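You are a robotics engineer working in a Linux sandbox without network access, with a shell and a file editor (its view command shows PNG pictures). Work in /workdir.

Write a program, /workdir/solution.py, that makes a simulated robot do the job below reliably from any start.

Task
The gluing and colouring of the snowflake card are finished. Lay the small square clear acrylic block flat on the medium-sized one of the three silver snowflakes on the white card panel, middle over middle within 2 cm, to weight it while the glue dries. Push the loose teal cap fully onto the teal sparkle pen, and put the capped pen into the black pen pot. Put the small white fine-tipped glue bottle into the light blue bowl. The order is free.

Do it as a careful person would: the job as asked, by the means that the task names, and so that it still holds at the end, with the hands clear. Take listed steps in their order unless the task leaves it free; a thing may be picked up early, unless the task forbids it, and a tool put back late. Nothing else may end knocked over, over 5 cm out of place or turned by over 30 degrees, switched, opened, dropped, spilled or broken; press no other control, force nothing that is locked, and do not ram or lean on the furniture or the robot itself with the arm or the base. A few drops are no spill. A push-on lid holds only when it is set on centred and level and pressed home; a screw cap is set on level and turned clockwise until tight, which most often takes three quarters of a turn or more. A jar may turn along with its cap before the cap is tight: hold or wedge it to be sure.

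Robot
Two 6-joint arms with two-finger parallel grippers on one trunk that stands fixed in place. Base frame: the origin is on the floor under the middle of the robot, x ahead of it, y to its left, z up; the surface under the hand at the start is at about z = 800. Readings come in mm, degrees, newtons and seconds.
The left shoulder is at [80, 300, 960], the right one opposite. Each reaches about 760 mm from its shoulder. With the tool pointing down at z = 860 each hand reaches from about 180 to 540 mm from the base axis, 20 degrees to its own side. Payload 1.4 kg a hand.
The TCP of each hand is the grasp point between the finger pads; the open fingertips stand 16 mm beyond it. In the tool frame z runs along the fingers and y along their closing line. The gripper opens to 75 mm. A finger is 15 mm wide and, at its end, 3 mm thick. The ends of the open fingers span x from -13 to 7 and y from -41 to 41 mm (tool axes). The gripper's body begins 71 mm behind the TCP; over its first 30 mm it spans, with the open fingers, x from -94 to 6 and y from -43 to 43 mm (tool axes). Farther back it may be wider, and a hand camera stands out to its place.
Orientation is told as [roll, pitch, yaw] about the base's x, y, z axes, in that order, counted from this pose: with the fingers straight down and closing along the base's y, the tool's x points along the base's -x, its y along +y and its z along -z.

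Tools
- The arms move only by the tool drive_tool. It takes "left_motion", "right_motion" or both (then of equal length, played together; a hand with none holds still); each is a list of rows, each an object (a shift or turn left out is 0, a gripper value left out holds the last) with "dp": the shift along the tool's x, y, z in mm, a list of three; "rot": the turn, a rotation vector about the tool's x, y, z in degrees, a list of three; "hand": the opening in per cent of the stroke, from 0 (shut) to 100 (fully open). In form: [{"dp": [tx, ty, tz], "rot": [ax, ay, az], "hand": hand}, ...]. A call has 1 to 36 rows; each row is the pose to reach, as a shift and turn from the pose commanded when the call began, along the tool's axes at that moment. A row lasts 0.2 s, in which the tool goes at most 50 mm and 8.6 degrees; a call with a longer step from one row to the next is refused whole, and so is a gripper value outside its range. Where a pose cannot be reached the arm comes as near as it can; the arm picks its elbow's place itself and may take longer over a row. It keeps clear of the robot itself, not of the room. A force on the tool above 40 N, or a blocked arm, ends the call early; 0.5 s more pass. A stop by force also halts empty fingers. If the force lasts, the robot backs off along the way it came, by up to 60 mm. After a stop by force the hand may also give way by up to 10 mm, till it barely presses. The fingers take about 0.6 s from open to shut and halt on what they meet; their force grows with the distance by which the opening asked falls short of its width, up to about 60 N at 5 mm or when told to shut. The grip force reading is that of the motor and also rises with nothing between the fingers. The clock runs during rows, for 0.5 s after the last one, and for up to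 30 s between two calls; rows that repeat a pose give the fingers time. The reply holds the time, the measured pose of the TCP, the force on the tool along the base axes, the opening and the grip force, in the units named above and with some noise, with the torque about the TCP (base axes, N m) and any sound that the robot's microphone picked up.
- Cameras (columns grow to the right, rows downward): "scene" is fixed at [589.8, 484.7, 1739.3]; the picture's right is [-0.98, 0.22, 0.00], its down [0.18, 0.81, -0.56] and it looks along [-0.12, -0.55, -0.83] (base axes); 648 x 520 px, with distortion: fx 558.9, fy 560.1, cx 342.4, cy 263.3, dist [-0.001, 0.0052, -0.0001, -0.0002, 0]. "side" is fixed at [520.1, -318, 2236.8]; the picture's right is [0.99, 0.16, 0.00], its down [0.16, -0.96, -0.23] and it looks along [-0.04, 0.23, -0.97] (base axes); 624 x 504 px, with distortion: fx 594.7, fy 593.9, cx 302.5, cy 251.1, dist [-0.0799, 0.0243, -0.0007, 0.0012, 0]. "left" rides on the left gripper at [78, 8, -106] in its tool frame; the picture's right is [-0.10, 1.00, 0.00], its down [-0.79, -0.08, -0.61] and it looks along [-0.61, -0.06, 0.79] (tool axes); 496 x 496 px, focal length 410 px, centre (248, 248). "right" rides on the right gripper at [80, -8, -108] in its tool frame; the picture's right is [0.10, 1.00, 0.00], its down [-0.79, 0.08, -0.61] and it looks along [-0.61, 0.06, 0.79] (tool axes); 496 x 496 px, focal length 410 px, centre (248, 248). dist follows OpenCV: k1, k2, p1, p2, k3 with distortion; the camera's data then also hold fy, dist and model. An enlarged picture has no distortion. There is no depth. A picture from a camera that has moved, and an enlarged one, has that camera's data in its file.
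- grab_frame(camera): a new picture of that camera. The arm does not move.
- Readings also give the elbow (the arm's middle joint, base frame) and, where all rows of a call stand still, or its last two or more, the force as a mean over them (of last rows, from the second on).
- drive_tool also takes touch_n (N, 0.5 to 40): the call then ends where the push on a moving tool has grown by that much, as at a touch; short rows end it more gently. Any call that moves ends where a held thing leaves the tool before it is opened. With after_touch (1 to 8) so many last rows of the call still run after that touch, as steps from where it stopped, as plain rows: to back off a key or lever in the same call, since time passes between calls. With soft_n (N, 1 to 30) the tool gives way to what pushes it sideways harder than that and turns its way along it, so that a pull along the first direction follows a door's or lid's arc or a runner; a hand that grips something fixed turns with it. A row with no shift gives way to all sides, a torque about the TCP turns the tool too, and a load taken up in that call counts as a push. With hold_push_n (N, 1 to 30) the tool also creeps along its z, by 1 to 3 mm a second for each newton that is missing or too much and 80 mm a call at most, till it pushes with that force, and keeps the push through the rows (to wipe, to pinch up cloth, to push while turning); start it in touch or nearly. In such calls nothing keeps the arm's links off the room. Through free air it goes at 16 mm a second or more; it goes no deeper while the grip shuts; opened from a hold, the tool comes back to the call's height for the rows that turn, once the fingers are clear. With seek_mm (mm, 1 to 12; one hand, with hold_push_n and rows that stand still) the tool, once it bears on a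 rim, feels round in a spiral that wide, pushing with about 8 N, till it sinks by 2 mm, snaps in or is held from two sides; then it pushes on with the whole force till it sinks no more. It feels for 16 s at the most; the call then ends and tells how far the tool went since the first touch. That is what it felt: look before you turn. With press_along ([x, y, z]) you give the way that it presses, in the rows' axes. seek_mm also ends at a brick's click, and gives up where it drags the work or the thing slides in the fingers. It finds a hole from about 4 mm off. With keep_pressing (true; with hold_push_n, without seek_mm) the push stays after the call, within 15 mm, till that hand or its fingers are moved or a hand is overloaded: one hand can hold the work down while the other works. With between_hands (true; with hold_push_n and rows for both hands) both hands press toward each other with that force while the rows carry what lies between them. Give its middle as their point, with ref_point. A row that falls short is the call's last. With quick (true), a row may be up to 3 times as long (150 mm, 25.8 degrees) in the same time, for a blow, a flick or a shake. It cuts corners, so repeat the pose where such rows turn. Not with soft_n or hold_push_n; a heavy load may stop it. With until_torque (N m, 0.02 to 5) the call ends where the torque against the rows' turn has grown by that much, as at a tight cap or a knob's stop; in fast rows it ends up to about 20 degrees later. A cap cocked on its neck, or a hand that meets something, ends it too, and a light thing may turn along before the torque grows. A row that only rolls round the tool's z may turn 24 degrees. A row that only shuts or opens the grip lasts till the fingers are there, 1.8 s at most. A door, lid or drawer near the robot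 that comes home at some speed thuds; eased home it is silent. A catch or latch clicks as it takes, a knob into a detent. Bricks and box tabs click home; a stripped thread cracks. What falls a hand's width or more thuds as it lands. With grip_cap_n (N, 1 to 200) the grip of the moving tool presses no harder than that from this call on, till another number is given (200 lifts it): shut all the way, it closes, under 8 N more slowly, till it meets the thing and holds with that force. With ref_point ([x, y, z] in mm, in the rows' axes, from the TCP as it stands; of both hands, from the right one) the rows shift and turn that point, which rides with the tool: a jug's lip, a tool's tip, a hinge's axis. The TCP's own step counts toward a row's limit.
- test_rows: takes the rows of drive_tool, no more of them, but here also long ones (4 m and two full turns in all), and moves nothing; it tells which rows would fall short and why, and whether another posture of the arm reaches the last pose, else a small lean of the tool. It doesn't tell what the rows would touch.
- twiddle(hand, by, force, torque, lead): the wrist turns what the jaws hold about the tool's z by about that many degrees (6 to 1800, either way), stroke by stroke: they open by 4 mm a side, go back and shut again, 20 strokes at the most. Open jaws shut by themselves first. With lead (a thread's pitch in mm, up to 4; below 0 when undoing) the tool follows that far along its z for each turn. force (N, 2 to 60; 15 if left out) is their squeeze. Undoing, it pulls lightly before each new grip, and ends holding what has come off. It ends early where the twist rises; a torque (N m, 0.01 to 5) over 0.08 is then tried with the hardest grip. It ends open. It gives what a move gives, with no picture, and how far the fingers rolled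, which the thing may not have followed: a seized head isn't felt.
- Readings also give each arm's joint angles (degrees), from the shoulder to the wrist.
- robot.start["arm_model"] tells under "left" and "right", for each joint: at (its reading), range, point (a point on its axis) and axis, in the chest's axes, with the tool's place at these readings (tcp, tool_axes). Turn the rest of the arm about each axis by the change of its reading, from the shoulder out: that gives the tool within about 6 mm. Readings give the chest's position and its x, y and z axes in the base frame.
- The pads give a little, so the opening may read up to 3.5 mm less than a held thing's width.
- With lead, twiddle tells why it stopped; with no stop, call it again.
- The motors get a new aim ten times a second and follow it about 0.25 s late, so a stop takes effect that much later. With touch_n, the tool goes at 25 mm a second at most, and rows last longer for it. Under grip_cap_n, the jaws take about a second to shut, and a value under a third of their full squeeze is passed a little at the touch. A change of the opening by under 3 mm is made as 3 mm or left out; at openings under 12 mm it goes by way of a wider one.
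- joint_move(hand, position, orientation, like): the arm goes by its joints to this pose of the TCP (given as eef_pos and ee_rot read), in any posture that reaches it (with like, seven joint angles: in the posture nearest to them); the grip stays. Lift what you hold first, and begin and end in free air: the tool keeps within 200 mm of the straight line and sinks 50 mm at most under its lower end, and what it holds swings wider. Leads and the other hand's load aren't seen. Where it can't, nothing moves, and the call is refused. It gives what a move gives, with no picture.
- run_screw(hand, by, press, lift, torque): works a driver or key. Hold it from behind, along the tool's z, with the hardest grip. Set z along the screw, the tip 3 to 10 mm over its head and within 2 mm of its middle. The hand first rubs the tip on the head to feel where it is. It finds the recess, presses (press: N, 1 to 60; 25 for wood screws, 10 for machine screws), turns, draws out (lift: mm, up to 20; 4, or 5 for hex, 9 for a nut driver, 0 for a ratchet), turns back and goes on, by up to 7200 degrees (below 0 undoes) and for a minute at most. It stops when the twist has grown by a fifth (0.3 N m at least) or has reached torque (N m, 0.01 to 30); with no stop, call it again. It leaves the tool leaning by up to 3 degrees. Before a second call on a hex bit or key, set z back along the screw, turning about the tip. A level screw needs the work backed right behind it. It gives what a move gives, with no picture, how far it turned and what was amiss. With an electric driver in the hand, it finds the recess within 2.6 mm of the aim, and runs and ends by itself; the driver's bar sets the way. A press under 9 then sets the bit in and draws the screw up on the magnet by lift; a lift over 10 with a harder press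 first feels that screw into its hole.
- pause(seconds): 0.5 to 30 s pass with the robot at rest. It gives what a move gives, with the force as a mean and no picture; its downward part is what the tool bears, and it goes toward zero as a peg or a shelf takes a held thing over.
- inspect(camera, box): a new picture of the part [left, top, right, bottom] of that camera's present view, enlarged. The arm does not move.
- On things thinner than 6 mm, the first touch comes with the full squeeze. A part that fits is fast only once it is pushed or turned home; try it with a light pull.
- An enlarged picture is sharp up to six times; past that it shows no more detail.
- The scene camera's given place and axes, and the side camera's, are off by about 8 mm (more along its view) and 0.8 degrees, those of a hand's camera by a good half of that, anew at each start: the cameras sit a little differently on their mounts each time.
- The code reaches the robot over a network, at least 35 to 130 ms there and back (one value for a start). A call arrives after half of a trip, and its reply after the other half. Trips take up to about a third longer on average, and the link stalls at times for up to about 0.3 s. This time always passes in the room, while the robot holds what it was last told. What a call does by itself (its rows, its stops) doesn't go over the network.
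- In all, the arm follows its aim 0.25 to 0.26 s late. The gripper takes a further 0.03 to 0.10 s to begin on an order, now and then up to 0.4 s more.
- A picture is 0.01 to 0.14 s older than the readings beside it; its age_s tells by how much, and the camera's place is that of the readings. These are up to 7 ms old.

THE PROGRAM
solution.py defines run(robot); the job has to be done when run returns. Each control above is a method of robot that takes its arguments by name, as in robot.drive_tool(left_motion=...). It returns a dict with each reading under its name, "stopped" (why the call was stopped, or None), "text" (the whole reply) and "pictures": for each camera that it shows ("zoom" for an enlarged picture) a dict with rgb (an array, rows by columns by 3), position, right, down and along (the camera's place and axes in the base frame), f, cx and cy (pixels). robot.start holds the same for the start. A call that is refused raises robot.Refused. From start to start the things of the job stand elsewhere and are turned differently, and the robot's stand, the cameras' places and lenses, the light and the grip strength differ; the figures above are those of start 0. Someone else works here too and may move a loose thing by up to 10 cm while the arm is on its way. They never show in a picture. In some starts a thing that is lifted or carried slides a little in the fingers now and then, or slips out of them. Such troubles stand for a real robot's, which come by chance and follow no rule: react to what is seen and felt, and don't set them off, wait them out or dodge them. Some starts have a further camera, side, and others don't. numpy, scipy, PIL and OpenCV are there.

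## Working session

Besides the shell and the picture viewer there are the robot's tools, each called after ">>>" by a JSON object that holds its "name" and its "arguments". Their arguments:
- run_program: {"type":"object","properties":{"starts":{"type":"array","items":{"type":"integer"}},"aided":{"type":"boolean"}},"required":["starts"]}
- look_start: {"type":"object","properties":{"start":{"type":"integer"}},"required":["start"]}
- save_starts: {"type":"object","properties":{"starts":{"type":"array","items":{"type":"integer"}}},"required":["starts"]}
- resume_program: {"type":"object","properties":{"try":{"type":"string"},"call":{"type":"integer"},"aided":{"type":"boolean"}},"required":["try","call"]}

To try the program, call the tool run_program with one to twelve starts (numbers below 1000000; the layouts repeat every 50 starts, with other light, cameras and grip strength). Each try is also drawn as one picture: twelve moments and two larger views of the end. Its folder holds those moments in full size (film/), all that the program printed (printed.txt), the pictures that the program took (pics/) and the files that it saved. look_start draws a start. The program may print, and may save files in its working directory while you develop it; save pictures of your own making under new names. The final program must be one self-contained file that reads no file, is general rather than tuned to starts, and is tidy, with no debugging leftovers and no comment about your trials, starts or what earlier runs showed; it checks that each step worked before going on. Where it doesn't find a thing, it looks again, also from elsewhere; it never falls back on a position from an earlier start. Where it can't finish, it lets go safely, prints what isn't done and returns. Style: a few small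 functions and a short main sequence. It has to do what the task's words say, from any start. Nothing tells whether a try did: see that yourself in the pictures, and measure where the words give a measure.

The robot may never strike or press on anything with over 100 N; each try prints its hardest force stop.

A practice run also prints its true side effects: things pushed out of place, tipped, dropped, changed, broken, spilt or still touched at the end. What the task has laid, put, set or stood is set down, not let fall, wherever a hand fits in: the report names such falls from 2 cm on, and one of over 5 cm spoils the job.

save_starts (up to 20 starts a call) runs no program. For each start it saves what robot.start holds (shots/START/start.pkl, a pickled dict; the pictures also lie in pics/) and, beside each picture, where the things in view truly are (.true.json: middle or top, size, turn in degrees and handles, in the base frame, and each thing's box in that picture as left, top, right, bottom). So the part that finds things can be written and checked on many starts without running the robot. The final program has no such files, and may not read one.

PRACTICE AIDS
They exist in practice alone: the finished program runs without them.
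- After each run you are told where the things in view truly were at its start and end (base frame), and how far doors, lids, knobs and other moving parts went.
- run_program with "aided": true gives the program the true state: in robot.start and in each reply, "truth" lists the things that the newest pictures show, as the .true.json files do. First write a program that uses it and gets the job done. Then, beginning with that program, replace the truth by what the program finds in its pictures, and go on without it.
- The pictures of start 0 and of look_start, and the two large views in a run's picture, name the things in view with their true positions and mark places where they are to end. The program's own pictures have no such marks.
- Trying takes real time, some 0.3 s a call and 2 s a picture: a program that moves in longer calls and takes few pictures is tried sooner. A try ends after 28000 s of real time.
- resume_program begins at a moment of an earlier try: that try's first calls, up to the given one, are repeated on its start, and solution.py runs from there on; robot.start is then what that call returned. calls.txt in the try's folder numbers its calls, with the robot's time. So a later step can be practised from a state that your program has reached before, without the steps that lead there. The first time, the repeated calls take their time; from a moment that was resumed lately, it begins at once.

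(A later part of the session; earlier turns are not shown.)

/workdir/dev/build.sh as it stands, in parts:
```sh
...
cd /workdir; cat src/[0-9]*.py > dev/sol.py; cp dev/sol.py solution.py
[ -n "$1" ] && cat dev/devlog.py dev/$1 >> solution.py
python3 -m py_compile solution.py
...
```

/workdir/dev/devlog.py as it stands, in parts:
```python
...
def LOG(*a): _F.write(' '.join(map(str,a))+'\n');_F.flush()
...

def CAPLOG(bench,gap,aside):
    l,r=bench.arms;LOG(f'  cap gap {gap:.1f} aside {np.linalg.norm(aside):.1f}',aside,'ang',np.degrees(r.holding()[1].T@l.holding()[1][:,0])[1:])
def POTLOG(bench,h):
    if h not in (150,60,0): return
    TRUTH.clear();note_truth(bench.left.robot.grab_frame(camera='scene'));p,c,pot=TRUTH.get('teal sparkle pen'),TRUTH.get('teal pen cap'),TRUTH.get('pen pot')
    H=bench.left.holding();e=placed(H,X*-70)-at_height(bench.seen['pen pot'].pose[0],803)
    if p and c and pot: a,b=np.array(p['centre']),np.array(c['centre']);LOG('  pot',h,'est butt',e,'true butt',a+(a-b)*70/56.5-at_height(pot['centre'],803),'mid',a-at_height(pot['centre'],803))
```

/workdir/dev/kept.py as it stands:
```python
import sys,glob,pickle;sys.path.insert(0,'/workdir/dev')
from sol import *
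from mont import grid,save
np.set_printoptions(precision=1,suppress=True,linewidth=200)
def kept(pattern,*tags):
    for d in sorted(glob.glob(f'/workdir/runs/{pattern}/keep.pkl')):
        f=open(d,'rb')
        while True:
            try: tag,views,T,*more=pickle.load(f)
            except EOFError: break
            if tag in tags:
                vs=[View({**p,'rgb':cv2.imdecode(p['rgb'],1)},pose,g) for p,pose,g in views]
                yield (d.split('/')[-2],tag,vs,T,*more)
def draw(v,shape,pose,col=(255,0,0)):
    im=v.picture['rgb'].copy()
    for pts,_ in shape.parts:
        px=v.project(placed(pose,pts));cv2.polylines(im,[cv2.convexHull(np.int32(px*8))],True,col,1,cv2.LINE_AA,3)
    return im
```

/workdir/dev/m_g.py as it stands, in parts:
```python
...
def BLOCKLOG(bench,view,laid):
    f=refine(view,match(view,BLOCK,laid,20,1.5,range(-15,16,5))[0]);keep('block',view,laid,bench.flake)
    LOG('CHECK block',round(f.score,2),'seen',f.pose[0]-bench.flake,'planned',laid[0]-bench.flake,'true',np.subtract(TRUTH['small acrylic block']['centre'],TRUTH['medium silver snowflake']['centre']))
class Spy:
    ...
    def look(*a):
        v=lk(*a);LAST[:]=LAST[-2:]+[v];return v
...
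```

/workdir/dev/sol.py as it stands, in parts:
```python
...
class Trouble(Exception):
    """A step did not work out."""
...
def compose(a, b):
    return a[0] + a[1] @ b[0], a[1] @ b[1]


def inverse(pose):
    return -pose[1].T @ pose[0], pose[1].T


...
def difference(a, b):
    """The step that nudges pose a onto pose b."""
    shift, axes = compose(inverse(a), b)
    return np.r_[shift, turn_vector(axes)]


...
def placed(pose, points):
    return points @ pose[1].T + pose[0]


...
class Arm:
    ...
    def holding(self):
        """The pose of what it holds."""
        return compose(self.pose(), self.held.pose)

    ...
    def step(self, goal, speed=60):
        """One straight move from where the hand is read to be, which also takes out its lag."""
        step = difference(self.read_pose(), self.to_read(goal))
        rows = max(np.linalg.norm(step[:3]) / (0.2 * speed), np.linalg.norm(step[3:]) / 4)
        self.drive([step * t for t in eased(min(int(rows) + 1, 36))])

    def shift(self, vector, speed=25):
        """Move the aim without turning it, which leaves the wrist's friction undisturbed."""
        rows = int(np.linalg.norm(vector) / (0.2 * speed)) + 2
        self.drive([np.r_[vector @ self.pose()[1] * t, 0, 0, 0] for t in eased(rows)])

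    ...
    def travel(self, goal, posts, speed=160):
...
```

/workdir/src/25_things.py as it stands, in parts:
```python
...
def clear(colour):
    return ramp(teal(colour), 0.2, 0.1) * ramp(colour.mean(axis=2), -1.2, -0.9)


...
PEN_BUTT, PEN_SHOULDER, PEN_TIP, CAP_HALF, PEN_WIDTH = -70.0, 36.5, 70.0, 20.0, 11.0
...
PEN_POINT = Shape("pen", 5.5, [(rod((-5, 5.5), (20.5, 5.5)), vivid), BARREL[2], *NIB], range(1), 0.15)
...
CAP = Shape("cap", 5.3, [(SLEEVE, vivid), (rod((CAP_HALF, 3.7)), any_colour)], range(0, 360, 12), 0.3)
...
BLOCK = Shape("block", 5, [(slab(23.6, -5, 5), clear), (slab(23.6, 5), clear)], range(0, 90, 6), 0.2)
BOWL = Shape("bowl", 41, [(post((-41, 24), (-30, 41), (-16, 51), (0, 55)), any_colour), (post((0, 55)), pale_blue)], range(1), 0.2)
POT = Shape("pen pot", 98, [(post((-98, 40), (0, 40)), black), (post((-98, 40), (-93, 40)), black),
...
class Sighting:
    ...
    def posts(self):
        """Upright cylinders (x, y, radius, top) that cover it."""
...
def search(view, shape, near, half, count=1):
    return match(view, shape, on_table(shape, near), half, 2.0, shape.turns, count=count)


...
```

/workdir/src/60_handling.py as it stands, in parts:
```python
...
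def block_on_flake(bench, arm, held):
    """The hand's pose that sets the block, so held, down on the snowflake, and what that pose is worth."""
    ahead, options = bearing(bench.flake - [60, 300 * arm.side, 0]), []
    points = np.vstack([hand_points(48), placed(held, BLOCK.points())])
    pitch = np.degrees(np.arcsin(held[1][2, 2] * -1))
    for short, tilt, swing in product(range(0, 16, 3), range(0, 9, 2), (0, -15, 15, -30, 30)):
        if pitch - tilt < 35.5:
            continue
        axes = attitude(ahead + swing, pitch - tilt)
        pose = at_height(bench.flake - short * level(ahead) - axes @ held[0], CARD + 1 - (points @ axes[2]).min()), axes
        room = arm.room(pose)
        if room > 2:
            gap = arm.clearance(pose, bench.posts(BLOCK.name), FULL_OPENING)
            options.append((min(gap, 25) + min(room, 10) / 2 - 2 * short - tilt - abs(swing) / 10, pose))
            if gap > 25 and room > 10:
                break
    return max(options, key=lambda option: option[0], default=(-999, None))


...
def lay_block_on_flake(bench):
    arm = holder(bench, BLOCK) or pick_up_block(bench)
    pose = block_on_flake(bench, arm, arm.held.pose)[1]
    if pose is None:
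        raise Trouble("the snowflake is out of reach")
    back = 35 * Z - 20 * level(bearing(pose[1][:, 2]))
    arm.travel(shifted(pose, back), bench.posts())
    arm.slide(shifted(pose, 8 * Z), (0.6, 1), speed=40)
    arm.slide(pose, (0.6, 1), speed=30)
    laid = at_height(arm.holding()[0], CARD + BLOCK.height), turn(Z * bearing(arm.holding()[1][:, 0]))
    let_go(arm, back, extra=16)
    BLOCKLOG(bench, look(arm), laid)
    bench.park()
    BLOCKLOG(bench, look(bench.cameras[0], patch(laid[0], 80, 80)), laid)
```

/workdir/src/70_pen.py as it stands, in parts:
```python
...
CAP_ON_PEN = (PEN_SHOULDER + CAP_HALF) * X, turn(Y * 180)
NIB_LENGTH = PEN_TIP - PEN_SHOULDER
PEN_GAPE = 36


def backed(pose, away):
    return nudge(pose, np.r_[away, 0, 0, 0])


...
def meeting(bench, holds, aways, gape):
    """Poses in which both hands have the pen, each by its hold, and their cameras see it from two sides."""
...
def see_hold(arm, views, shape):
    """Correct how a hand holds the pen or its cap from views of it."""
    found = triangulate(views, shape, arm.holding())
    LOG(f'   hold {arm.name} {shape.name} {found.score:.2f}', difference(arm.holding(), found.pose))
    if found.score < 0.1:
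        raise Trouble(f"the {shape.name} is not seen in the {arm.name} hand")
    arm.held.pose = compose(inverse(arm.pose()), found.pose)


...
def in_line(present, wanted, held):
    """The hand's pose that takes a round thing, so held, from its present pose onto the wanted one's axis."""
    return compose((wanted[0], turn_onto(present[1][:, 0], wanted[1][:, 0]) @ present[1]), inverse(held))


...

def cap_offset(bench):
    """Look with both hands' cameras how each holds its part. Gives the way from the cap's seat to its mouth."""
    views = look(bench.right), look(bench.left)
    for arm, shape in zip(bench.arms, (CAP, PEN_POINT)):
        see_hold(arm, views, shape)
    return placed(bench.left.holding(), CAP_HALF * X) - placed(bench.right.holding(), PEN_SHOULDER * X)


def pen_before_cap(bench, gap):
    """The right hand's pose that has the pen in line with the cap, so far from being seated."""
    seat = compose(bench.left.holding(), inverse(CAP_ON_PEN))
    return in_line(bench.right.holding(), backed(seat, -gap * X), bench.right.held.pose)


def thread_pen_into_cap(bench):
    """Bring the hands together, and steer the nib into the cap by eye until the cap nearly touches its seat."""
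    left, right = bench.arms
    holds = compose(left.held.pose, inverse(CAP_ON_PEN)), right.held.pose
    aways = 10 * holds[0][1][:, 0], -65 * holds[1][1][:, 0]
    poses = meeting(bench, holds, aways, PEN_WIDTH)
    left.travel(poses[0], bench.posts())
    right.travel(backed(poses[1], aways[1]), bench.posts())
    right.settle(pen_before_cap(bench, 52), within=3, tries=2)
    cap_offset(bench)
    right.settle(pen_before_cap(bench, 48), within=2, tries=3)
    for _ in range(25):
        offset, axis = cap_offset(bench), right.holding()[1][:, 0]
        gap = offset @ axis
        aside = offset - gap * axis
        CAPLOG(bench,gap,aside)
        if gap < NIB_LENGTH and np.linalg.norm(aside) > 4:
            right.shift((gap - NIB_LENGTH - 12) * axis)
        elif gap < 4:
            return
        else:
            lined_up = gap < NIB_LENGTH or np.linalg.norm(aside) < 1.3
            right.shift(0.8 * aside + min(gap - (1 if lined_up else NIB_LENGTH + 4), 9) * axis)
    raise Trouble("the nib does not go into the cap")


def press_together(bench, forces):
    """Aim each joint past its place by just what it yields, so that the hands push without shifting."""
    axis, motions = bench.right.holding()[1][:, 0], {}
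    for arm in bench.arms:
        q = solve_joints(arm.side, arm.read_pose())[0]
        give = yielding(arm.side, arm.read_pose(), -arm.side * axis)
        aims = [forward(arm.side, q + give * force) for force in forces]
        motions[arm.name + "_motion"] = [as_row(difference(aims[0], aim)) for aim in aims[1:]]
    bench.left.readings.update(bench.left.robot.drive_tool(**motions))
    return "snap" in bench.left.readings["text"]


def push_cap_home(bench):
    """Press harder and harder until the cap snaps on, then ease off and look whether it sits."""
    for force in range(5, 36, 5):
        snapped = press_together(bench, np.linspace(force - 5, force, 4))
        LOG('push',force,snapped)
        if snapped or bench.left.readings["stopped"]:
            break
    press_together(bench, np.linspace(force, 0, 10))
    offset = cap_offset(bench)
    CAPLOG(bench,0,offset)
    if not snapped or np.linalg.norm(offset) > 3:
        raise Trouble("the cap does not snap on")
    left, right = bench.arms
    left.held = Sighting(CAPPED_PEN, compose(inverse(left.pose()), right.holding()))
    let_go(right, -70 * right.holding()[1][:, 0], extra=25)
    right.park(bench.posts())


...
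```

>>> {"name": "run_program", "arguments": {"starts": [0], "aided": true}}

```text
start 0: the program ran to its end; ended at 425 s after 351 calls; force stops 0; side effects: none; picture: runs/023_start0/film.png
truly, at the start (base frame, mm): small acrylic block middle [452.0, -39.0, 805.0], turned -28.0 degrees; medium silver snowflake middle [727.0, 3.0, 804.0], turned -88.0 degrees; teal sparkle pen middle [495.0, 99.0, 806.0], turned -90.0 degrees; pen pot middle [446.0, 280.0, 849.0], turned 5.0 degrees; fine-tip glue bottle middle [575.0, -120.0, 812.0], turned -90.0 degrees; blue sorting bowl middle [487.0, -332.0, 821.0], turned 37.0 degrees; pen middle [430.0, 304.0, 875.0], turned -59.0 degrees; marker pen middle [429.0, 281.0, 871.0], turned 112.0 degrees; pencil middle [433.0, 251.0, 889.0], turned 67.0 degrees; pencil middle [459.0, 309.0, 889.0], turned -114.0 degrees; pen middle [463.0, 257.0, 875.0], turned 125.0 degrees; pen middle [474.0, 282.0, 875.0], turned -173.0 degrees; silver sparkle pen middle [664.0, -368.0, 806.0], turned 95.0 degrees; glue nozzle middle [615.0, -120.0, 812.0], turned -90.0 degrees; silver pen cap middle [669.0, -424.0, 806.0], turned 95.0 degrees; teal pen cap middle [560.0, 130.0, 820.0], turned -90.0 degrees
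truly, at the end (base frame, mm): small acrylic block middle [725.0, 3.0, 809.0], turned -25.0 degrees; medium silver snowflake middle [730.0, 1.0, 804.0], turned -88.0 degrees; teal sparkle pen middle [447.0, 277.0, 873.0], turned -58.0 degrees; pen pot middle [446.0, 280.0, 849.0], turned 5.0 degrees; fine-tip glue bottle middle [486.0, -331.0, 827.0], turned -91.0 degrees; blue sorting bowl middle [487.0, -332.0, 821.0], turned 37.0 degrees; teal pen cap middle [447.0, 277.0, 929.0], turned -90.0 degrees; pen middle [430.0, 304.0, 875.0], turned -59.0 degrees; pencil middle [433.0, 251.0, 889.0], turned 67.0 degrees; pencil middle [459.0, 309.0, 889.0], turned -114.0 degrees; marker pen middle [429.0, 281.0, 871.0], turned 112.0 degrees; pen middle [463.0, 257.0, 874.0], turned 125.0 degrees; pen middle [474.0, 282.0, 875.0], turned -173.0 degrees; glue nozzle middle [524.0, -332.0, 839.0], turned -91.0 degrees
```

```bash
cd /workdir && tail -n +13 runs/023_start0/log.txt | grep -v 'inspect'
```

```text
  block 0.62 [ 5.5 -0.4] 61
  cap 0.55 [4.3 0.5] 0
99s best_grasp glue bottle@[ 575.8 -120.   812. ]/-0:0.60 -> right h0 p65 a0 cpu0.1
  confirm glue bottle 0.4 [-3.  -1.5  0. ]
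  grip right 23.7 16.3 [ 567.7 -122.   817.7] [-1.8, -1.6, -0.5]
132s pick_up glue bottle@[ 575.8 -120.   812. ]/-0:0.60 -> right cpu0.4
  confirm bowl 0.22 [-4. -3.  0.]
CHECK bottle own 0.4655684084076002
CHECK bottle scene 0.318980186836423
== put_glue_in_bowl 146s [-13. -26. 103.  68.  82. -11.] [-13. -25. 102.  69.  82. -12.]
146s best_grasp pen@[498.8  99.  805.5]/90:0.69 -> left h180 p90 a-20 cpu0.0
  confirm pen 0.54 [-2.5 -0.   0. ]
  grip left 10.6 28.2 [495.7 119.2 815.8] [-2.0, 0.8, 1.2]
168s pick_up pen@[498.8  99.  805.5]/90:0.69 -> left cpu0.6
   hold left pen 0.21 [ 1.2 -1.2  2.6  0.  -0.5  0.7]
  grip right 10.2 59.9 [481.9   7.6 981.7] [-2.6, -1.5, 0.7]
== hand_over_pen 202s [-16. -26. 102.  68.  80. -12.] [14. 12. 59. 75. 97. 10.]
   ~held teal sparkle pen off in tool by [ 4.4  2.9 -2.6] scene
202s best_grasp cap@[564.3 130.5 820. ]/0:0.55 -> left h0 p55 a0 cpu0.1
  confirm cap 0.56 [-5.  0.  0.]
  grip left 10.2 32.5 [553.  131.3 837.9] [-0.4, 0.4, 1.2]
221s pick_up cap@[564.3 130.5 820. ]/0:0.55 -> left cpu0.6
   hold left cap 0.55 [ 1.7  0.2  2.4 -0.  -1.6  0.6]
   hold right pen 0.29 [-0.4 -0.3  0.6 -0.   0.7 -0.3]
   hold left cap 0.57 [ 0.4  0.   0.1  0.  -0.3 -0.1]
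   hold right pen 0.48 [ 0.2 -0.1  0.5  0.   0.   0. ]
  cap gap 47.1 aside 3.4 [ 0.3 -0.2  3.4] ang [1.  0.1]
   hold left cap 0.55 [-0.4 -0.  -0.3  0.  -0.3  0.2]
   hold right pen 0.56 [-0.3  0.3 -0.3 -0.   0.3 -0. ]
  cap gap 39.5 aside 4.3 [ 0.4 -0.1 -4.2] ang [ 0.5 -0.2]
   hold left cap 0.54 [ 0.  -0.   0.  -0.   0.3 -0.1]
   hold right pen 0.55 [-0.4 -0.4  0.   0.   0.   0. ]
  cap gap 37.6 aside 1.8 [-0.2  0.1  1.8] ang [ 0.4 -0. ]
   hold left cap 0.55 [ 0.   0.  -0.   0.  -0.3  0.2]
   hold right pen 0.57 [-0.   0.4 -0.  -0.  -0.3  0. ]
  cap gap 37.3 aside 1.9 [ 0.2 -0.2  1.8] ang [0.7 0.5]
   hold left cap 0.55 [ 0.2  0.2  0.4 -0.   0.3  0.2]
   hold right pen 0.56 [-0.2  0.   0.2 -0.   0.3 -0. ]
  cap gap 37.2 aside 1.0 [-0.2  0.1  1. ] ang [0.4 0.4]
   hold left cap 0.55 [-0.3  0.1 -0.7  0.  -0.3 -0.1]
   hold right pen 0.59 [-0.2 -0.3  0.   0.   0.   0. ]
  cap gap 29.6 aside 5.0 [-0.1  0.2 -5. ] ang [0.3 0. ]
   hold left cap 0.58 [ 1.  -0.2  1.9 -0.   0.9 -0. ]
   hold right pen 0.59 [ 0.4  0.1  1.1  0.  -0.3  0.3]
  cap gap 38.7 aside 2.9 [-2.2  1.2  1.5] ang [0.4 0.5]
   hold left cap 0.56 [-0.7 -0.1 -1.5  0.  -1.2 -0.2]
   hold right pen 0.60 [-0.2  0.2 -0.9  0.  -0.  -0.3]
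  cap gap 39.5 aside 1.4 [-1.   0.5  0.8] ang [1.2 0.4]
   hold left cap 0.55 [-0.3  0.  -0.3 -0.   0.3 -0.1]
   hold right pen 0.58 [-0.  -0.3 -0.3  0.   0.   0.3]
  cap gap 39.5 aside 0.7 [-0.6  0.4 -0.2] ang [1.  0.3]
   hold left cap 0.54 [ 0.4  0.1  0.5 -0.1  0.5  0.6]
   hold right pen 0.60 [-0.4  0.4  0.4 -0.  -0.  -0.3]
  cap gap 32.7 aside 6.4 [ 3.  -1.5 -5.4] ang [-0.2  0.6]
   hold left cap 0.57 [ 0.7 -0.1  1.3 -0.   0.4 -0.7]
   hold right pen 0.59 [ 0.7  0.   0.7 -0.  -0.  -0.3]
  cap gap 38.8 aside 2.7 [ 1.7 -0.9 -1.9] ang [-0.3  0. ]
   hold left cap 0.57 [-0.5  0.1 -0.1 -0.1 -0.2  0.1]
   hold right pen 0.56 [-0.3 -0.2  0.  -0.   0.   0.3]
  cap gap 39.9 aside 2.9 [ 1.1 -0.6 -2.7] ang [ 0.1 -0.1]
   hold left cap 0.58 [ 0.   0.  -0.6  0.  -0.3  0.2]
   hold right pen 0.59 [-0.2 -0.  -0.3  0.   0.   0. ]
  cap gap 39.6 aside 1.8 [ 0.8 -0.4 -1.5] ang [0.3 0.2]
   hold left cap 0.56 [-0.4  0.1 -0.7  0.  -0.3 -0.1]
   hold right pen 0.57 [-0.3 -0.  -1.1  0.   0.   0. ]
  cap gap 38.8 aside 2.6 [ 0.2 -0.1  2.6] ang [0.7 0.4]
   hold left cap 0.53 [-0.3  0.  -0.3 -0.   0.3  0.2]
   hold right pen 0.58 [ 0.6 -0.4  0.4  0.   0.3 -0. ]
  cap gap 38.1 aside 0.6 [-0.4  0.2  0.4] ang [0.2 0.2]
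   hold left cap 0.52 [-0.  -0.   0.3 -0.1  0.1  0.7]
   hold right pen 0.59 [-0.7  0.7 -0.2 -0.  -0.  -0.3]
  cap gap 30.1 aside 4.8 [ 0.2  0.1 -4.8] ang [-0.7  0.6]
   hold left cap 0.56 [ 0.7 -0.1  1.1 -0.1 -0.3 -0.5]
   hold right pen 0.58 [-0.  -1.1  0.9  0.  -0.3  0.4]
  cap gap 40.0 aside 2.7 [-1.5  0.8  2.1] ang [0.8 0.6]
   hold left cap 0.56 [-0.3  0.1 -1.3  0.  -0.3 -0.1]
   hold right pen 0.60 [ 0.3  0.7 -0.6  0.   0.   0. ]
  cap gap 39.5 aside 1.6 [-1.4  0.8 -0.2] ang [0.8 0.4]
   hold left cap 0.53 [-0.4 -0.2 -0.3 -0.   0.  -0.1]
   hold right pen 0.60 [ 0.4 -0.  -0.   0.   0.3 -0. ]
  cap gap 39.0 aside 0.4 [-0.2  0.1 -0.3] ang [0.6 0.2]
   hold left cap 0.53 [ 0.2 -0.   0.4 -0.   0.7  0.3]
   hold right pen 0.59 [-0.7 -0.3  0.   0.  -0.3  0.3]
  cap gap 31.9 aside 6.3 [ 3.1 -1.6 -5.3] ang [-0.2  0.4]
   hold left cap 0.55 [ 0.4  0.1  1.  -0.   0.3 -0.1]
   hold right pen 0.59 [ 0.8  0.5  1.1 -0.  -0.1 -0.9]
  cap gap 40.2 aside 2.4 [ 1.8 -1.  -1.1] ang [-0.8  0.6]
   hold left cap 0.56 [ 0.   0.  -0.   0.  -0.3 -0.1]
   hold right pen 0.57 [-0.4 -0.2 -0.3  0.   0.   0.6]
  cap gap 40.4 aside 1.8 [ 1.4 -0.8 -0.8] ang [0.1 0.4]
   hold left cap 0.55 [-0.3  0.1 -0.5  0.  -0.1  0.2]
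   hold right pen 0.59 [-0.2 -0.  -0.9  0.   0.   0. ]
  cap gap 39.2 aside 1.6 [ 0.4 -0.2 -1.5] ang [0.  0.6]
   hold left cap 0.56 [-0.   0.1 -0.5 -0.1 -0.8 -0.1]
   hold right pen 0.58 [-0.2  0.2 -0.3  0.   0.   0. ]
  cap gap 38.0 aside 1.2 [-0.9  0.5  0.5] ang [0.8 0.7]
   hold left cap 0.53 [-0.2 -0.   0.  -0.   0.6  0.2]
   hold right pen 0.59 [-0.  -0.3  0.3  0.   0.3 -0.3]
  cap gap 29.5 aside 3.9 [ 0.8 -0.3 -3.8] ang [-0.6  0.4]
288s PRINT Trying again: the nib does not go into the cap.
   hold left cap 0.57 [ 0.2  0.1 -0.5  0.  -0.6 -0.5]
   hold right pen 0.41 [ 1.2 -0.1  0.   0.  -0.3  0.6]
   hold left cap 0.58 [ 0.7 -0.2  1.7 -0.   1.6  0.4]
   hold right pen 0.49 [-0.2  0.8  0.6 -0.  -0.1 -0.9]
  cap gap 46.8 aside 1.9 [ 1.6 -0.9  0.6] ang [-2.2  0.6]
   hold left cap 0.56 [-0.7  0.2 -1.7 -0.  -1.7 -0.4]
   hold right pen 0.57 [-0.  -0.9 -0.9  0.   0.   0.7]
  cap gap 40.7 aside 2.3 [-0.7  0.4 -2.1] ang [-0.1  0.1]
   hold left cap 0.57 [ 0.  -0.   0.  -0.   0.3  0.2]
   hold right pen 0.58 [0. 0. 0. 0. 0. 0.]
  cap gap 37.6 aside 0.9 [-0.5  0.3  0.6] ang [-0.4  0.5]
   hold left cap 0.55 [ 0.  -0.   0.1  0.  -0.3  0.2]
   hold right pen 0.57 [-0.3  0.   0.4 -0.  -0.  -0.3]
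  cap gap 28.1 aside 4.6 [ 0.2 -0.  -4.6] ang [-0.9  0.3]
   hold left cap 0.58 [ 0.7 -0.2  1.3 -0.   1.  -0.6]
   hold right pen 0.59 [ 0.7 -0.2  1.1  0.   0.   0.3]
  cap gap 39.3 aside 4.1 [-1.9  1.1  3.5] ang [-0.7 -0. ]
   hold left cap 0.58 [-0.7  0.2 -0.7 -0.1 -0.6 -0. ]
   hold right pen 0.56 [-0.4  0.3 -1.1  0.  -0.3  0. ]
  cap gap 40.6 aside 1.5 [-1.1  0.6 -0.8] ang [-0.5  0. ]
   hold left cap 0.56 [-0.  -0.2 -0.4 -0.1 -0.2 -0. ]
   hold right pen 0.58 [-0.3  0.2 -0.3  0.   0.3 -0.3]
  cap gap 39.2 aside 1.6 [ 0.7 -0.4 -1.4] ang [-0.8 -0.1]
   hold left cap 0.56 [-0.   0.2  0.   0.  -0.3  0.2]
   hold right pen 0.58 [ 0.1 -0.4  0.3 -0.   0.   0.3]
  cap gap 37.9 aside 2.5 [ 1.7 -0.9 -1.7] ang [-0.3  0. ]
   hold left cap 0.59 [ 0.7 -0.1  1.1 -0.   0.3 -0.1]
   hold right pen 0.59 [-0.7  0.3  0.4  0.  -0.  -0.3]
  cap gap 37.8 aside 1.8 [ 1.5 -0.8  0.1] ang [-0.8  0. ]
   hold left cap 0.58 [ 0.   0.  -0.   0.  -0.3  0.2]
   hold right pen 0.59 [-0.  -0.2  0.   0.   0.   0.3]
  cap gap 37.7 aside 1.0 [ 0.8 -0.4 -0.6] ang [-0.1  0. ]
   hold left cap 0.53 [-0.7 -0.2 -1.4 -0.   0.3  0.2]
   hold right pen 0.57 [ 0.7 -0.  -0.7 -0.  -0.  -0.3]
  cap gap 30.0 aside 2.7 [-1.1  0.6 -2.4] ang [-1.   0.2]
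   hold left cap 0.54 [ 0.4  0.3  0.5 -0.1  0.1  0. ]
   hold right pen 0.55 [-0.4  0.2  0.1  0.  -0.3  0.3]
  cap gap 20.9 aside 0.1 [ 0.1 -0.   0.1] ang [-0.9  0.5]
   hold left cap 0.55 [-0.2 -0.3 -0.   0.  -0.5 -0.2]
   hold right pen 0.60 [-0.4  0.4  0.2  0.   0.2 -0.7]
  cap gap 12.1 aside 1.1 [ 0.4 -0.2 -1. ] ang [-1.3 -0.1]
   hold left cap 0.55 [ 0.3  0.  -0.3 -0.   0.5 -0.1]
   hold right pen 0.63 [ 0.5 -0.7 -0.1  0.  -0.7  0.4]
  cap gap 2.3 aside 0.2 [-0.   0.   0.2] ang [-1.2  0.5]
== thread_pen_into_cap 344s [ 8. 47. 55. 65. 21. 51.] [ 18.  15. 135. -67.  51.  48.]
push 5 False
push 10 True
   hold left cap 0.61 [ 0.1 -0.2  1.6  0.   0.1 -0.5]
   hold right pen 0.62 [ 0.4  0.3  1.   0.  -0.  -0.2]
  cap gap 0.0 aside 1.3 [-0.2 -1.2 -0. ] ang [-2.1 -0. ]
== push_cap_home 359s [ 8. 48. 55. 66. 21. 51.] [-13. -25. 102.  69.  82. -13.]
marker 0.383968621225559 [ 1.  -0.1  0. ]
leans [2, 0, 0, 0, 0, 0, 0, 0] -0.10511401214216973
  pot 150 est butt [  8.3  -0.6 158.7] true butt [  4.   -2.  161.6] mid [  9.  -2. 231.]
  pot 60 est butt [ 6.4 -0.4 69.2] true butt [ 3.3 -1.  73.9] mid [  7.  -1. 142.]
  pot 0 est butt [ 3.9 -0.9  6.1] true butt [ 1.3 -2.   9.6] mid [ 5. -2. 79.]
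== put_pen_in_pot 385s [-15. -27. 101.  67.  80. -11.] [-13. -25. 102.  69.  82. -13.]
385s best_grasp block@[457.  -39.1 805. ]/61:0.62 -> left h270 p42 a-15 cpu0.0
  confirm block 0.5 [ 0.4 -0.2  0. ]
  grip left 47.0 27.5 [437.2 -28.9 815.5] [-0.4, -0.3, 1.5]
405s pick_up block@[457.  -39.1 805. ]/61:0.62 -> left cpu0.5
   ~MOVED small acrylic block [452. -39. 805.] -> [725.   3. 809.] yaw -25.0 tilt 0 between 394s and 418s
   ~MOVED medium silver snowflake [727.   3. 804.] -> [730.   1. 804.] yaw -88.0 tilt 0 between 394s and 418s
CHECK block 0.38 seen [ 6.5 -2.1  5. ] planned [ 3.1 -1.1  5. ] true [-5.  2.  5.]
CHECK block 0.62 seen [-1.9  0.   5. ] planned [ 3.1 -1.1  5. ] true [-5.  2.  5.]
== lay_block_on_flake 425s [-16. -27. 102.  68.  79. -12.] [-13. -25. 102.  69.  82. -13.]
```

View /workdir/runs/023_start0/film.png

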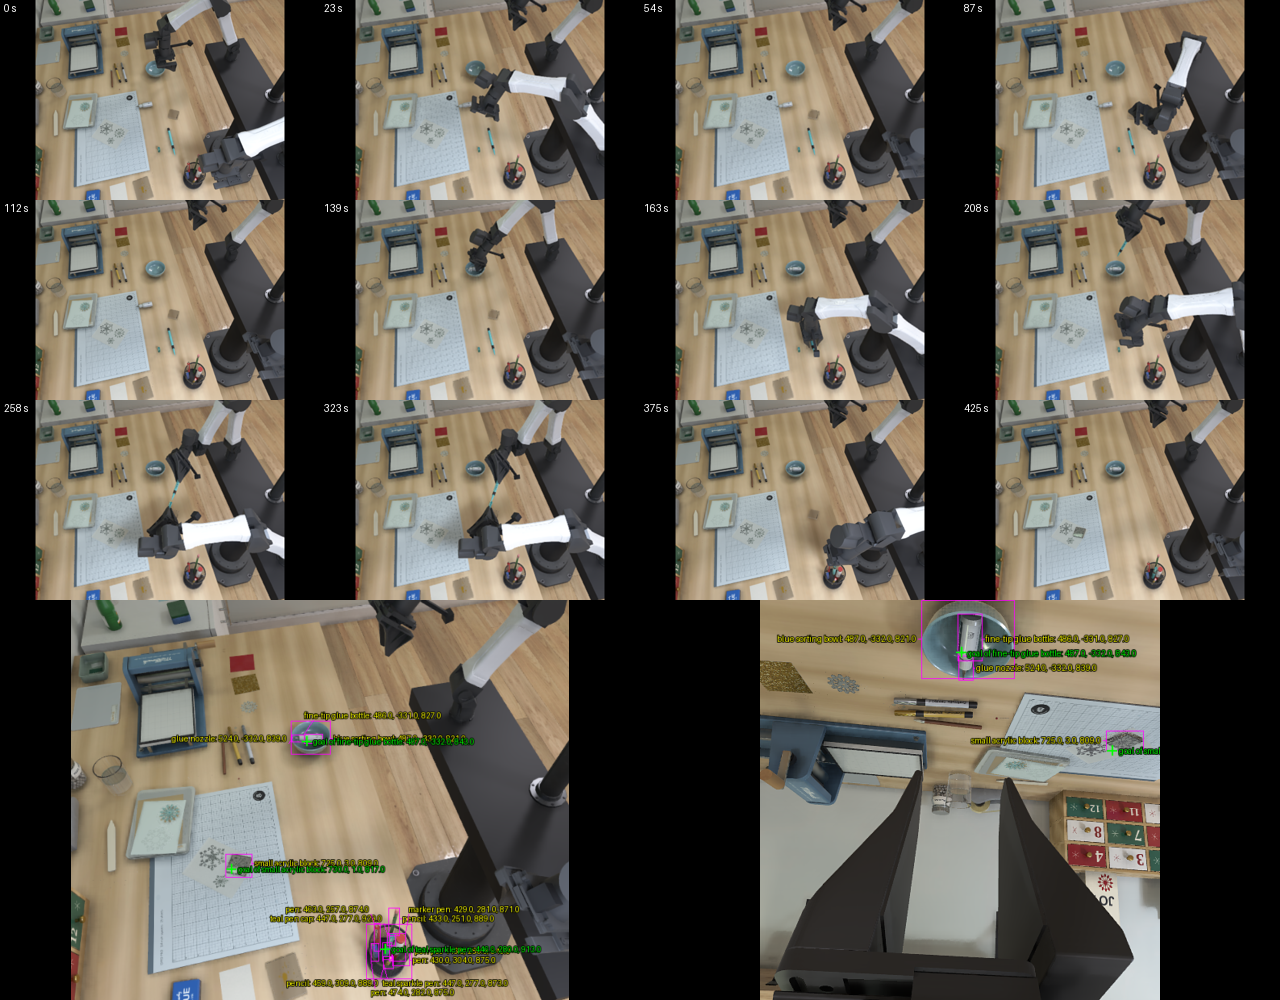

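```bash
cd /workdir && python3 - <<'EOF'
def sub(p,a,b,n=1):
    s=open(p).read();assert a in s,(p,a);open(p,'w').write(s.replace(a,b) if n==0 else s.replace(a,b,n))
p='src/70_pen.py';s=open(p).read()
i,j=s.index('def cap_offset'),s.index('def press_together')
s=s[:i]+'''def cap_offset(bench):
    """The way from the cap's seat on the pen to its mouth."""
    return placed(bench.left.holding(), CAP_HALF * X) - placed(bench.right.holding(), PEN_SHOULDER * X)


def see_pen_and_cap(bench):
    views = look(bench.right), look(bench.left)
    for arm, shape in zip(bench.arms, (CAP, PEN_POINT)):
        see_hold(arm, views, shape)


def thread_pen_into_cap(bench):
    """Steer the nib into the cap by eye. The hand keeps creeping on, as its joints lag anew at each reversal."""
    left, right = bench.arms
    holds = compose(left.held.pose, inverse(CAP_ON_PEN)), right.held.pose
    aways = 10 * holds[0][1][:, 0], -RUN_UP * holds[1][1][:, 0]
    poses = meeting(bench, holds, aways, PEN_WIDTH)
    left.travel(poses[0], bench.posts())
    right.travel(backed(poses[1], aways[1]), bench.posts())
    for _ in range(45):
        if np.linalg.norm(cap_offset(bench)) < NIB_LENGTH + 22:
            see_pen_and_cap(bench)
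        offset, axis = cap_offset(bench), right.holding()[1][:, 0]
        gap = offset @ axis
        aside = offset - gap * axis
        CAPLOG(bench,gap,aside)
        if gap < NIB_LENGTH + 5 and np.linalg.norm(aside) > 3.2:
            right.shift((gap - RUN_UP) * axis)
            seat = compose(left.holding(), inverse(CAP_ON_PEN))
            right.step(in_line(right.holding(), backed(seat, -RUN_UP * X), right.held.pose))
        elif gap < 4:
            return
        else:
            right.shift(0.7 * aside + min(gap - 1, 4.5 if gap > NIB_LENGTH - 4 else 9) * axis)
    raise Trouble("the nib does not go into the cap")


'''+s[j:]
open(p,'w').write(s)
sub(p,"PEN_GAPE = 36\n","PEN_GAPE, RUN_UP = 36, 68\n")
sub(p,'''    offset = cap_offset(bench)
    CAPLOG(bench,0,offset)
''','''    see_pen_and_cap(bench)
    offset = cap_offset(bench)
    LOG('seat',offset@bench.right.holding()[1][:,0],np.linalg.norm(offset))
''')
sub(p,'''    LOG(f'   hold {arm.name} {shape.name} {found.score:.2f}', difference(arm.holding(), found.pose))
''','''    HOLDLOG(arm,shape,found)
''')
sub(p,"        LOG('push',force,snapped)\n","")
sub(p,"    press_together(bench, np.linspace(force, 0, 10))\n","    LOG('push',force,snapped)\n    press_together(bench, np.linspace(force, 0, 10))\n")
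p='dev/devlog.py';s=open(p).read()
i,j=s.index('def CAPLOG'),s.index('def POTLOG')
s=s[:i]+'''_CAP=[]
def CAPLOG(bench,gap,aside):
    l,r=bench.arms;_CAP.append(f'{gap:.0f}/{np.linalg.norm(aside):.1f}')
    if gap<4 or len(_CAP)>=45: LOG('  creep',*_CAP,'ang',np.degrees(r.holding()[1].T@l.holding()[1][:,0])[1:]);_CAP.clear()
def HOLDLOG(arm,shape,found):
    d=difference(arm.holding(),found.pose)
    if found.score<0.3 or abs(d).max()>3: LOG(f'   hold {arm.name} {shape.name} {found.score:.2f}',d)
'''+s[j:]
s=s.replace("if h not in (150,60,0): return","if h not in (130,0): return")
open(p,'w').write(s)
sub('src/60_handling.py',"CARD + 1 - (points","CARD + 2.5 - (points")
sub('src/60_handling.py',"    BLOCKLOG(bench, look(arm), laid)\n","")
sub('src/25_things.py',"pale_blue)], range(1), 0.2)","pale_blue)], range(1), 0.12)")
EOF
cat > dev/digest.py <<'EOF'
import sys,glob,re
pat=sys.argv[2] if len(sys.argv)>2 else 'MOVED|PRINT|FAILED|TEXT|~held|not confirmed|CHECK block|   hold|push |pot 0'
for f in sorted(glob.glob(f'/workdir/runs/{sys.argv[1]}/log.txt'),key=lambda f:(f.split('/')[-2][:3],int(f.split('start')[-1].split('/')[0]))):
    print('#',f.split('/')[-2])
    for l in open(f):
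        if re.search(pat,l): print('  ',re.sub(r' +',' ',l.strip())[:230])
EOF
dev/build.sh m_g.py
```

```text
(no output)
```

>>> {"name": "run_program", "arguments": {"starts": [1,2,3,4,5,6], "aided": true}}

```text
start 1: the program ran to its end; ended at 371 s after 283 calls; force stops 0; side effects: none; picture: runs/024_start1/film.png
truly, at the start (base frame, mm): small acrylic block middle [462.0, -12.0, 805.0], turned 119.0 degrees; medium silver snowflake middle [627.0, 53.0, 804.0], turned -88.0 degrees; teal sparkle pen middle [395.0, 149.0, 806.0], turned -90.0 degrees; pen pot middle [455.0, 393.0, 849.0], turned -88.0 degrees; fine-tip glue bottle middle [475.0, -70.0, 812.0], turned -90.0 degrees; blue sorting bowl middle [311.0, -175.0, 821.0], turned -164.0 degrees; pen middle [431.0, 377.0, 875.0], turned 32.0 degrees; pencil middle [427.0, 407.0, 889.0], turned -26.0 degrees; pen middle [455.0, 365.0, 875.0], turned 94.0 degrees; silver sparkle pen middle [564.0, -318.0, 806.0], turned 95.0 degrees; marker pen middle [456.0, 410.0, 871.0], turned 19.0 degrees; pencil middle [483.0, 378.0, 889.0], turned 153.0 degrees; pen middle [479.0, 407.0, 875.0], turned -152.0 degrees; silver pen cap middle [569.0, -374.0, 806.0], turned 95.0 degrees; teal pen cap middle [460.0, 180.0, 820.0], turned -90.0 degrees; gold sparkle pen middle [601.0, -322.0, 806.0], turned 98.0 degrees
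truly, at the end (base frame, mm): small acrylic block middle [625.0, 53.0, 809.0], turned 156.0 degrees; medium silver snowflake middle [626.0, 53.0, 804.0], turned -88.0 degrees; teal sparkle pen middle [453.0, 391.0, 873.0], turned -2.0 degrees; pen pot middle [455.0, 393.0, 849.0], turned -88.0 degrees; fine-tip glue bottle middle [311.0, -176.0, 827.0], turned -14.0 degrees; blue sorting bowl middle [311.0, -175.0, 821.0], turned -164.0 degrees; teal pen cap middle [453.0, 391.0, 929.0], turned -18.0 degrees; pencil middle [427.0, 407.0, 889.0], turned -26.0 degrees; pen middle [431.0, 377.0, 875.0], turned 32.0 degrees; pen middle [455.0, 365.0, 875.0], turned 94.0 degrees; pencil middle [483.0, 378.0, 889.0], turned 153.0 degrees; marker pen middle [456.0, 410.0, 871.0], turned 19.0 degrees; pen middle [479.0, 407.0, 875.0], turned -152.0 degrees; glue nozzle middle [319.0, -139.0, 839.0], turned -14.0 degrees; large acrylic block middle [555.0, 325.0, 806.0], turned -82.0 degrees; silver sparkle pen middle [564.0, -318.0, 806.0], turned 95.0 degrees

start 2: the program ran to its end; ended at 302 s after 199 calls; force stops 0; side effects: pen teal is still touched; pen teal/cap is still touched; picture: runs/024_start2/film.png
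truly, at the start (base frame, mm): small acrylic block middle [472.0, -49.0, 805.0], turned 103.0 degrees; medium silver snowflake middle [727.0, 3.0, 804.0], turned -88.0 degrees; teal sparkle pen middle [495.0, 99.0, 806.0], turned -90.0 degrees; pen pot middle [505.0, 321.0, 849.0], turned -76.0 degrees; fine-tip glue bottle middle [575.0, -120.0, 812.0], turned -90.0 degrees; blue sorting bowl middle [576.0, -382.0, 821.0], turned 98.0 degrees; pencil middle [474.0, 329.0, 889.0], turned -14.0 degrees; pen middle [485.0, 300.0, 875.0], turned 44.0 degrees; marker pen middle [503.0, 338.0, 871.0], turned 30.0 degrees; pen middle [511.0, 294.0, 875.0], turned 106.0 degrees; pen middle [526.0, 340.0, 875.0], turned -140.0 degrees; pencil middle [536.0, 312.0, 889.0], turned 165.0 degrees; silver sparkle pen middle [664.0, -368.0, 806.0], turned 95.0 degrees; glue nozzle middle [615.0, -120.0, 812.0], turned -90.0 degrees; silver pen cap middle [669.0, -424.0, 806.0], turned 95.0 degrees; teal pen cap middle [560.0, 130.0, 820.0], turned -90.0 degrees
truly, at the end (base frame, mm): small acrylic block middle [472.0, -49.0, 805.0], turned 103.0 degrees; medium silver snowflake middle [727.0, 3.0, 804.0], turned -88.0 degrees; teal sparkle pen middle [462.0, -219.0, 1096.0], turned -79.0 degrees; pen pot middle [505.0, 321.0, 849.0], turned -76.0 degrees; fine-tip glue bottle middle [575.0, -382.0, 827.0], turned -91.0 degrees; blue sorting bowl middle [576.0, -382.0, 821.0], turned 98.0 degrees; teal pen cap middle [444.0, 220.0, 1108.0], turned -50.0 degrees; pencil middle [474.0, 329.0, 889.0], turned -14.0 degrees; pen middle [485.0, 300.0, 875.0], turned 44.0 degrees; pen middle [511.0, 294.0, 875.0], turned 106.0 degrees; pencil middle [536.0, 312.0, 889.0],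 turned 165.0 degrees; pen middle [526.0, 340.0, 875.0], turned -140.0 degrees; marker pen middle [503.0, 338.0, 871.0], turned 30.0 degrees; glue nozzle middle [613.0, -382.0, 839.0], turned -91.0 degrees; large acrylic block middle [655.0, 275.0, 806.0], turned -82.0 degrees; silver sparkle pen middle [664.0, -368.0, 806.0], turned 95.0 degrees

start 3: the program ran to its end; ended at 260 s after 192 calls; force stops 0; side effects: pen teal is still touched; picture: runs/024_start3/film.png
truly, at the start (base frame, mm): small acrylic block middle [481.0, -26.0, 805.0], turned 19.0 degrees; medium silver snowflake middle [727.0, 3.0, 804.0], turned -88.0 degrees; teal sparkle pen middle [495.0, 99.0, 806.0], turned -90.0 degrees; pen pot middle [453.0, 313.0, 849.0], turned 66.0 degrees; fine-tip glue bottle middle [575.0, -120.0, 812.0], turned -90.0 degrees; blue sorting bowl middle [520.0, -359.0, 821.0], turned -27.0 degrees; pen middle [425.0, 311.0, 875.0], turned 2.0 degrees; pencil middle [434.0, 339.0, 889.0], turned -53.0 degrees; marker pen middle [444.0, 299.0, 871.0], turned 172.0 degrees; pen middle [465.0, 338.0, 875.0], turned -112.0 degrees; pencil middle [472.0, 287.0, 889.0], turned 128.0 degrees; pen middle [481.0, 317.0, 875.0], turned -174.0 degrees; silver sparkle pen middle [664.0, -368.0, 806.0], turned 95.0 degrees; glue nozzle middle [615.0, -120.0, 812.0], turned -90.0 degrees; silver pen cap middle [669.0, -424.0, 806.0], turned 95.0 degrees; teal pen cap middle [560.0, 130.0, 820.0], turned -90.0 degrees
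truly, at the end (base frame, mm): small acrylic block middle [481.0, -26.0, 805.0], turned 19.0 degrees; medium silver snowflake middle [727.0, 3.0, 804.0], turned -88.0 degrees; teal sparkle pen middle [456.0, -219.0, 1099.0], turned -32.0 degrees; pen pot middle [453.0, 313.0, 849.0], turned 66.0 degrees; fine-tip glue bottle middle [519.0, -357.0, 827.0], turned -93.0 degrees; blue sorting bowl middle [520.0, -359.0, 821.0], turned -27.0 degrees; pencil middle [434.0, 339.0, 889.0], turned -53.0 degrees; pen middle [425.0, 311.0, 875.0], turned 2.0 degrees; marker pen middle [444.0, 299.0, 871.0], turned 172.0 degrees; pencil middle [472.0, 287.0, 889.0], turned 128.0 degrees; pen middle [465.0, 338.0, 875.0], turned -112.0 degrees; pen middle [481.0, 317.0, 875.0], turned -174.0 degrees; glue nozzle middle [557.0, -359.0, 838.0], turned -93.0 degrees; silver sparkle pen middle [664.0, -368.0, 806.0], turned 95.0 degrees; teal pen cap middle [608.0, -15.0, 806.0], turned 87.0 degrees; gold sparkle pen middle [701.0, -372.0, 806.0], turned 98.0 degrees

start 4: the program ran to its end; ended at 311 s after 192 calls; force stops 0; side effects: pen teal is still touched; pen teal/cap is still touched; picture: runs/024_start4/film.png
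truly, at the start (base frame, mm): small acrylic block middle [459.0, -67.0, 805.0], turned 144.0 degrees; medium silver snowflake middle [677.0, -47.0, 804.0], turned -88.0 degrees; teal sparkle pen middle [445.0, 49.0, 806.0], turned -90.0 degrees; pen pot middle [396.0, 241.0, 849.0], turned -92.0 degrees; fine-tip glue bottle middle [525.0, -170.0, 812.0], turned -90.0 degrees; blue sorting bowl middle [413.0, -270.0, 821.0], turned -154.0 degrees; pen middle [421.0, 253.0, 875.0], turned -156.0 degrees; pencil middle [423.0, 224.0, 889.0], turned 149.0 degrees; marker pen middle [399.0, 257.0, 871.0], turned 14.0 degrees; pen middle [394.0, 213.0, 875.0], turned 90.0 degrees; pencil middle [369.0, 258.0, 889.0], turned -30.0 degrees; pen middle [371.0, 227.0, 875.0], turned 28.0 degrees; large acrylic block middle [605.0, 225.0, 806.0], turned -82.0 degrees; white background card middle [620.0, 350.0, 800.0], turned -94.0 degrees; glue nozzle middle [565.0, -170.0, 812.0], turned -90.0 degrees; teal pen cap middle [510.0, 80.0, 820.0], turned -90.0 degrees
truly, at the end (base frame, mm): small acrylic block middle [459.0, -67.0, 805.0], turned 144.0 degrees; medium silver snowflake middle [677.0, -47.0, 804.0], turned -88.0 degrees; teal sparkle pen middle [461.0, -214.0, 1095.0], turned 118.0 degrees; pen pot middle [396.0, 241.0, 849.0], turned -92.0 degrees; fine-tip glue bottle middle [411.0, -270.0, 827.0], turned -52.0 degrees; blue sorting bowl middle [413.0, -270.0, 821.0], turned -155.0 degrees; teal pen cap middle [445.0, 218.0, 1111.0], turned -90.0 degrees; pencil middle [423.0, 224.0, 889.0], turned 149.0 degrees; pencil middle [369.0, 258.0, 889.0], turned -30.0 degrees; pen middle [421.0, 253.0, 875.0], turned -156.0 degrees; pen middle [394.0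, 213.0, 875.0], turned 90.0 degrees; pen middle [371.0, 227.0, 875.0], turned 28.0 degrees; marker pen middle [399.0, 257.0, 871.0], turned 14.0 degrees; glue nozzle middle [441.0, -246.0, 839.0], turned -52.0 degrees; large acrylic block middle [605.0, 225.0, 806.0], turned -82.0 degrees; white background card middle [620.0, 350.0, 800.0], turned -94.0 degrees

start 5: the program ran to its end; ended at 394 s after 281 calls; force stops 0; side effects: none; picture: runs/024_start5/film.png
truly, at the start (base frame, mm): small acrylic block middle [505.0, -4.0, 805.0], turned 43.0 degrees; medium silver snowflake middle [727.0, 53.0, 804.0], turned -88.0 degrees; teal sparkle pen middle [495.0, 149.0, 806.0], turned -90.0 degrees; pen pot middle [445.0, 312.0, 849.0], turned 27.0 degrees; fine-tip glue bottle middle [575.0, -70.0, 812.0], turned -90.0 degrees; blue sorting bowl middle [451.0, -131.0, 821.0], turned -5.0 degrees; pen middle [422.0, 328.0, 875.0], turned -37.0 degrees; marker pen middle [429.0, 307.0, 871.0], turned 133.0 degrees; pencil middle [444.0, 280.0, 889.0], turned 89.0 degrees; pencil middle [447.0, 344.0, 889.0], turned -92.0 degrees; pen middle [470.0, 297.0, 875.0], turned 147.0 degrees; pen middle [471.0, 324.0, 875.0], turned -151.0 degrees; silver sparkle pen middle [664.0, -318.0, 806.0], turned 95.0 degrees; teal pen cap middle [560.0, 180.0, 820.0], turned -90.0 degrees; silver pen cap middle [669.0, -374.0, 806.0], turned 95.0 degrees; gold sparkle pen middle [701.0, -322.0, 806.0], turned 98.0 degrees
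truly, at the end (base frame, mm): small acrylic block middle [723.0, 55.0, 809.0], turned 70.0 degrees; medium silver snowflake middle [727.0, 53.0, 804.0], turned -88.0 degrees; teal sparkle pen middle [467.0, 312.0, 872.0], turned 8.0 degrees; pen pot middle [455.0, 311.0, 849.0], turned 24.0 degrees; fine-tip glue bottle middle [450.0, -131.0, 827.0], turned -94.0 degrees; blue sorting bowl middle [451.0, -131.0, 821.0], turned -4.0 degrees; teal pen cap middle [451.0, 311.0, 926.0], turned -86.0 degrees; pencil middle [436.0, 295.0, 880.0], turned -14.0 degrees; pencil middle [472.0, 327.0, 881.0], turned -142.0 degrees; pen middle [453.0, 288.0, 867.0], turned 7.0 degrees; pen middle [459.0, 333.0, 869.0], turned -154.0 degrees; marker pen middle [456.0, 300.0, 866.0], turned 155.0 degrees; pen middle [481.0, 323.0, 874.0], turned -172.0 degrees; glue nozzle middle [488.0, -134.0, 838.0], turned -94.0 degrees

start 6: the program ran to its end; ended at 344 s after 223 calls; force stops 0; side effects: pen teal is still touched; pen teal/cap is still touched; picture: runs/024_start6/film.png
truly, at the start (base frame, mm): small acrylic block middle [410.0, 17.0, 805.0], turned -105.0 degrees; medium silver snowflake middle [677.0, 53.0, 804.0], turned -88.0 degrees; teal sparkle pen middle [445.0, 149.0, 806.0], turned -90.0 degrees; pen pot middle [485.0, 399.0, 849.0], turned 38.0 degrees; fine-tip glue bottle middle [525.0, -70.0, 812.0], turned -90.0 degrees; blue sorting bowl middle [457.0, -246.0, 821.0], turned -7.0 degrees; pen middle [459.0, 410.0, 875.0], turned -26.0 degrees; marker pen middle [471.0, 391.0, 871.0], turned 144.0 degrees; pencil middle [490.0, 367.0, 889.0], turned 100.0 degrees; pencil middle [480.0, 431.0, 889.0], turned -81.0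 degrees; pen middle [512.0, 389.0, 875.0], turned 158.0 degrees; silver sparkle pen middle [614.0, -318.0, 806.0], turned 95.0 degrees; pen middle [508.0, 415.0, 875.0], turned -140.0 degrees; teal pen cap middle [510.0, 180.0, 820.0], turned -90.0 degrees; silver pen cap middle [619.0, -374.0, 806.0], turned 95.0 degrees; gold sparkle pen middle [651.0, -322.0, 806.0], turned 98.0 degrees
truly, at the end (base frame, mm): small acrylic block middle [410.0, 17.0, 805.0], turned -105.0 degrees; medium silver snowflake middle [677.0, 53.0, 804.0], turned -88.0 degrees; teal sparkle pen middle [460.0, -218.0, 1098.0], turned -90.0 degrees; pen pot middle [485.0, 399.0, 849.0], turned 38.0 degrees; fine-tip glue bottle middle [456.0, -245.0, 827.0], turned -93.0 degrees; blue sorting bowl middle [457.0, -246.0, 821.0], turned -7.0 degrees; teal pen cap middle [446.0, 219.0, 1111.0], turned -40.0 degrees; pencil middle [490.0, 367.0, 889.0], turned 100.0 degrees; glue nozzle middle [494.0, -247.0, 839.0], turned -93.0 degrees; pen middle [512.0, 389.0, 875.0], turned 158.0 degrees; marker pen middle [471.0, 391.0, 871.0], turned 144.0 degrees; pen middle [459.0, 410.0, 875.0], turned -26.0 degrees; pencil middle [480.0, 431.0, 889.0], turned -81.0 degrees; pen middle [508.0, 415.0, 875.0], turned -140.0 degrees; large acrylic block middle [605.0, 325.0, 806.0], turned -82.0 degrees; silver sparkle pen middle [614.0, -318.0, 806.0], turned 95.0 degrees
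```

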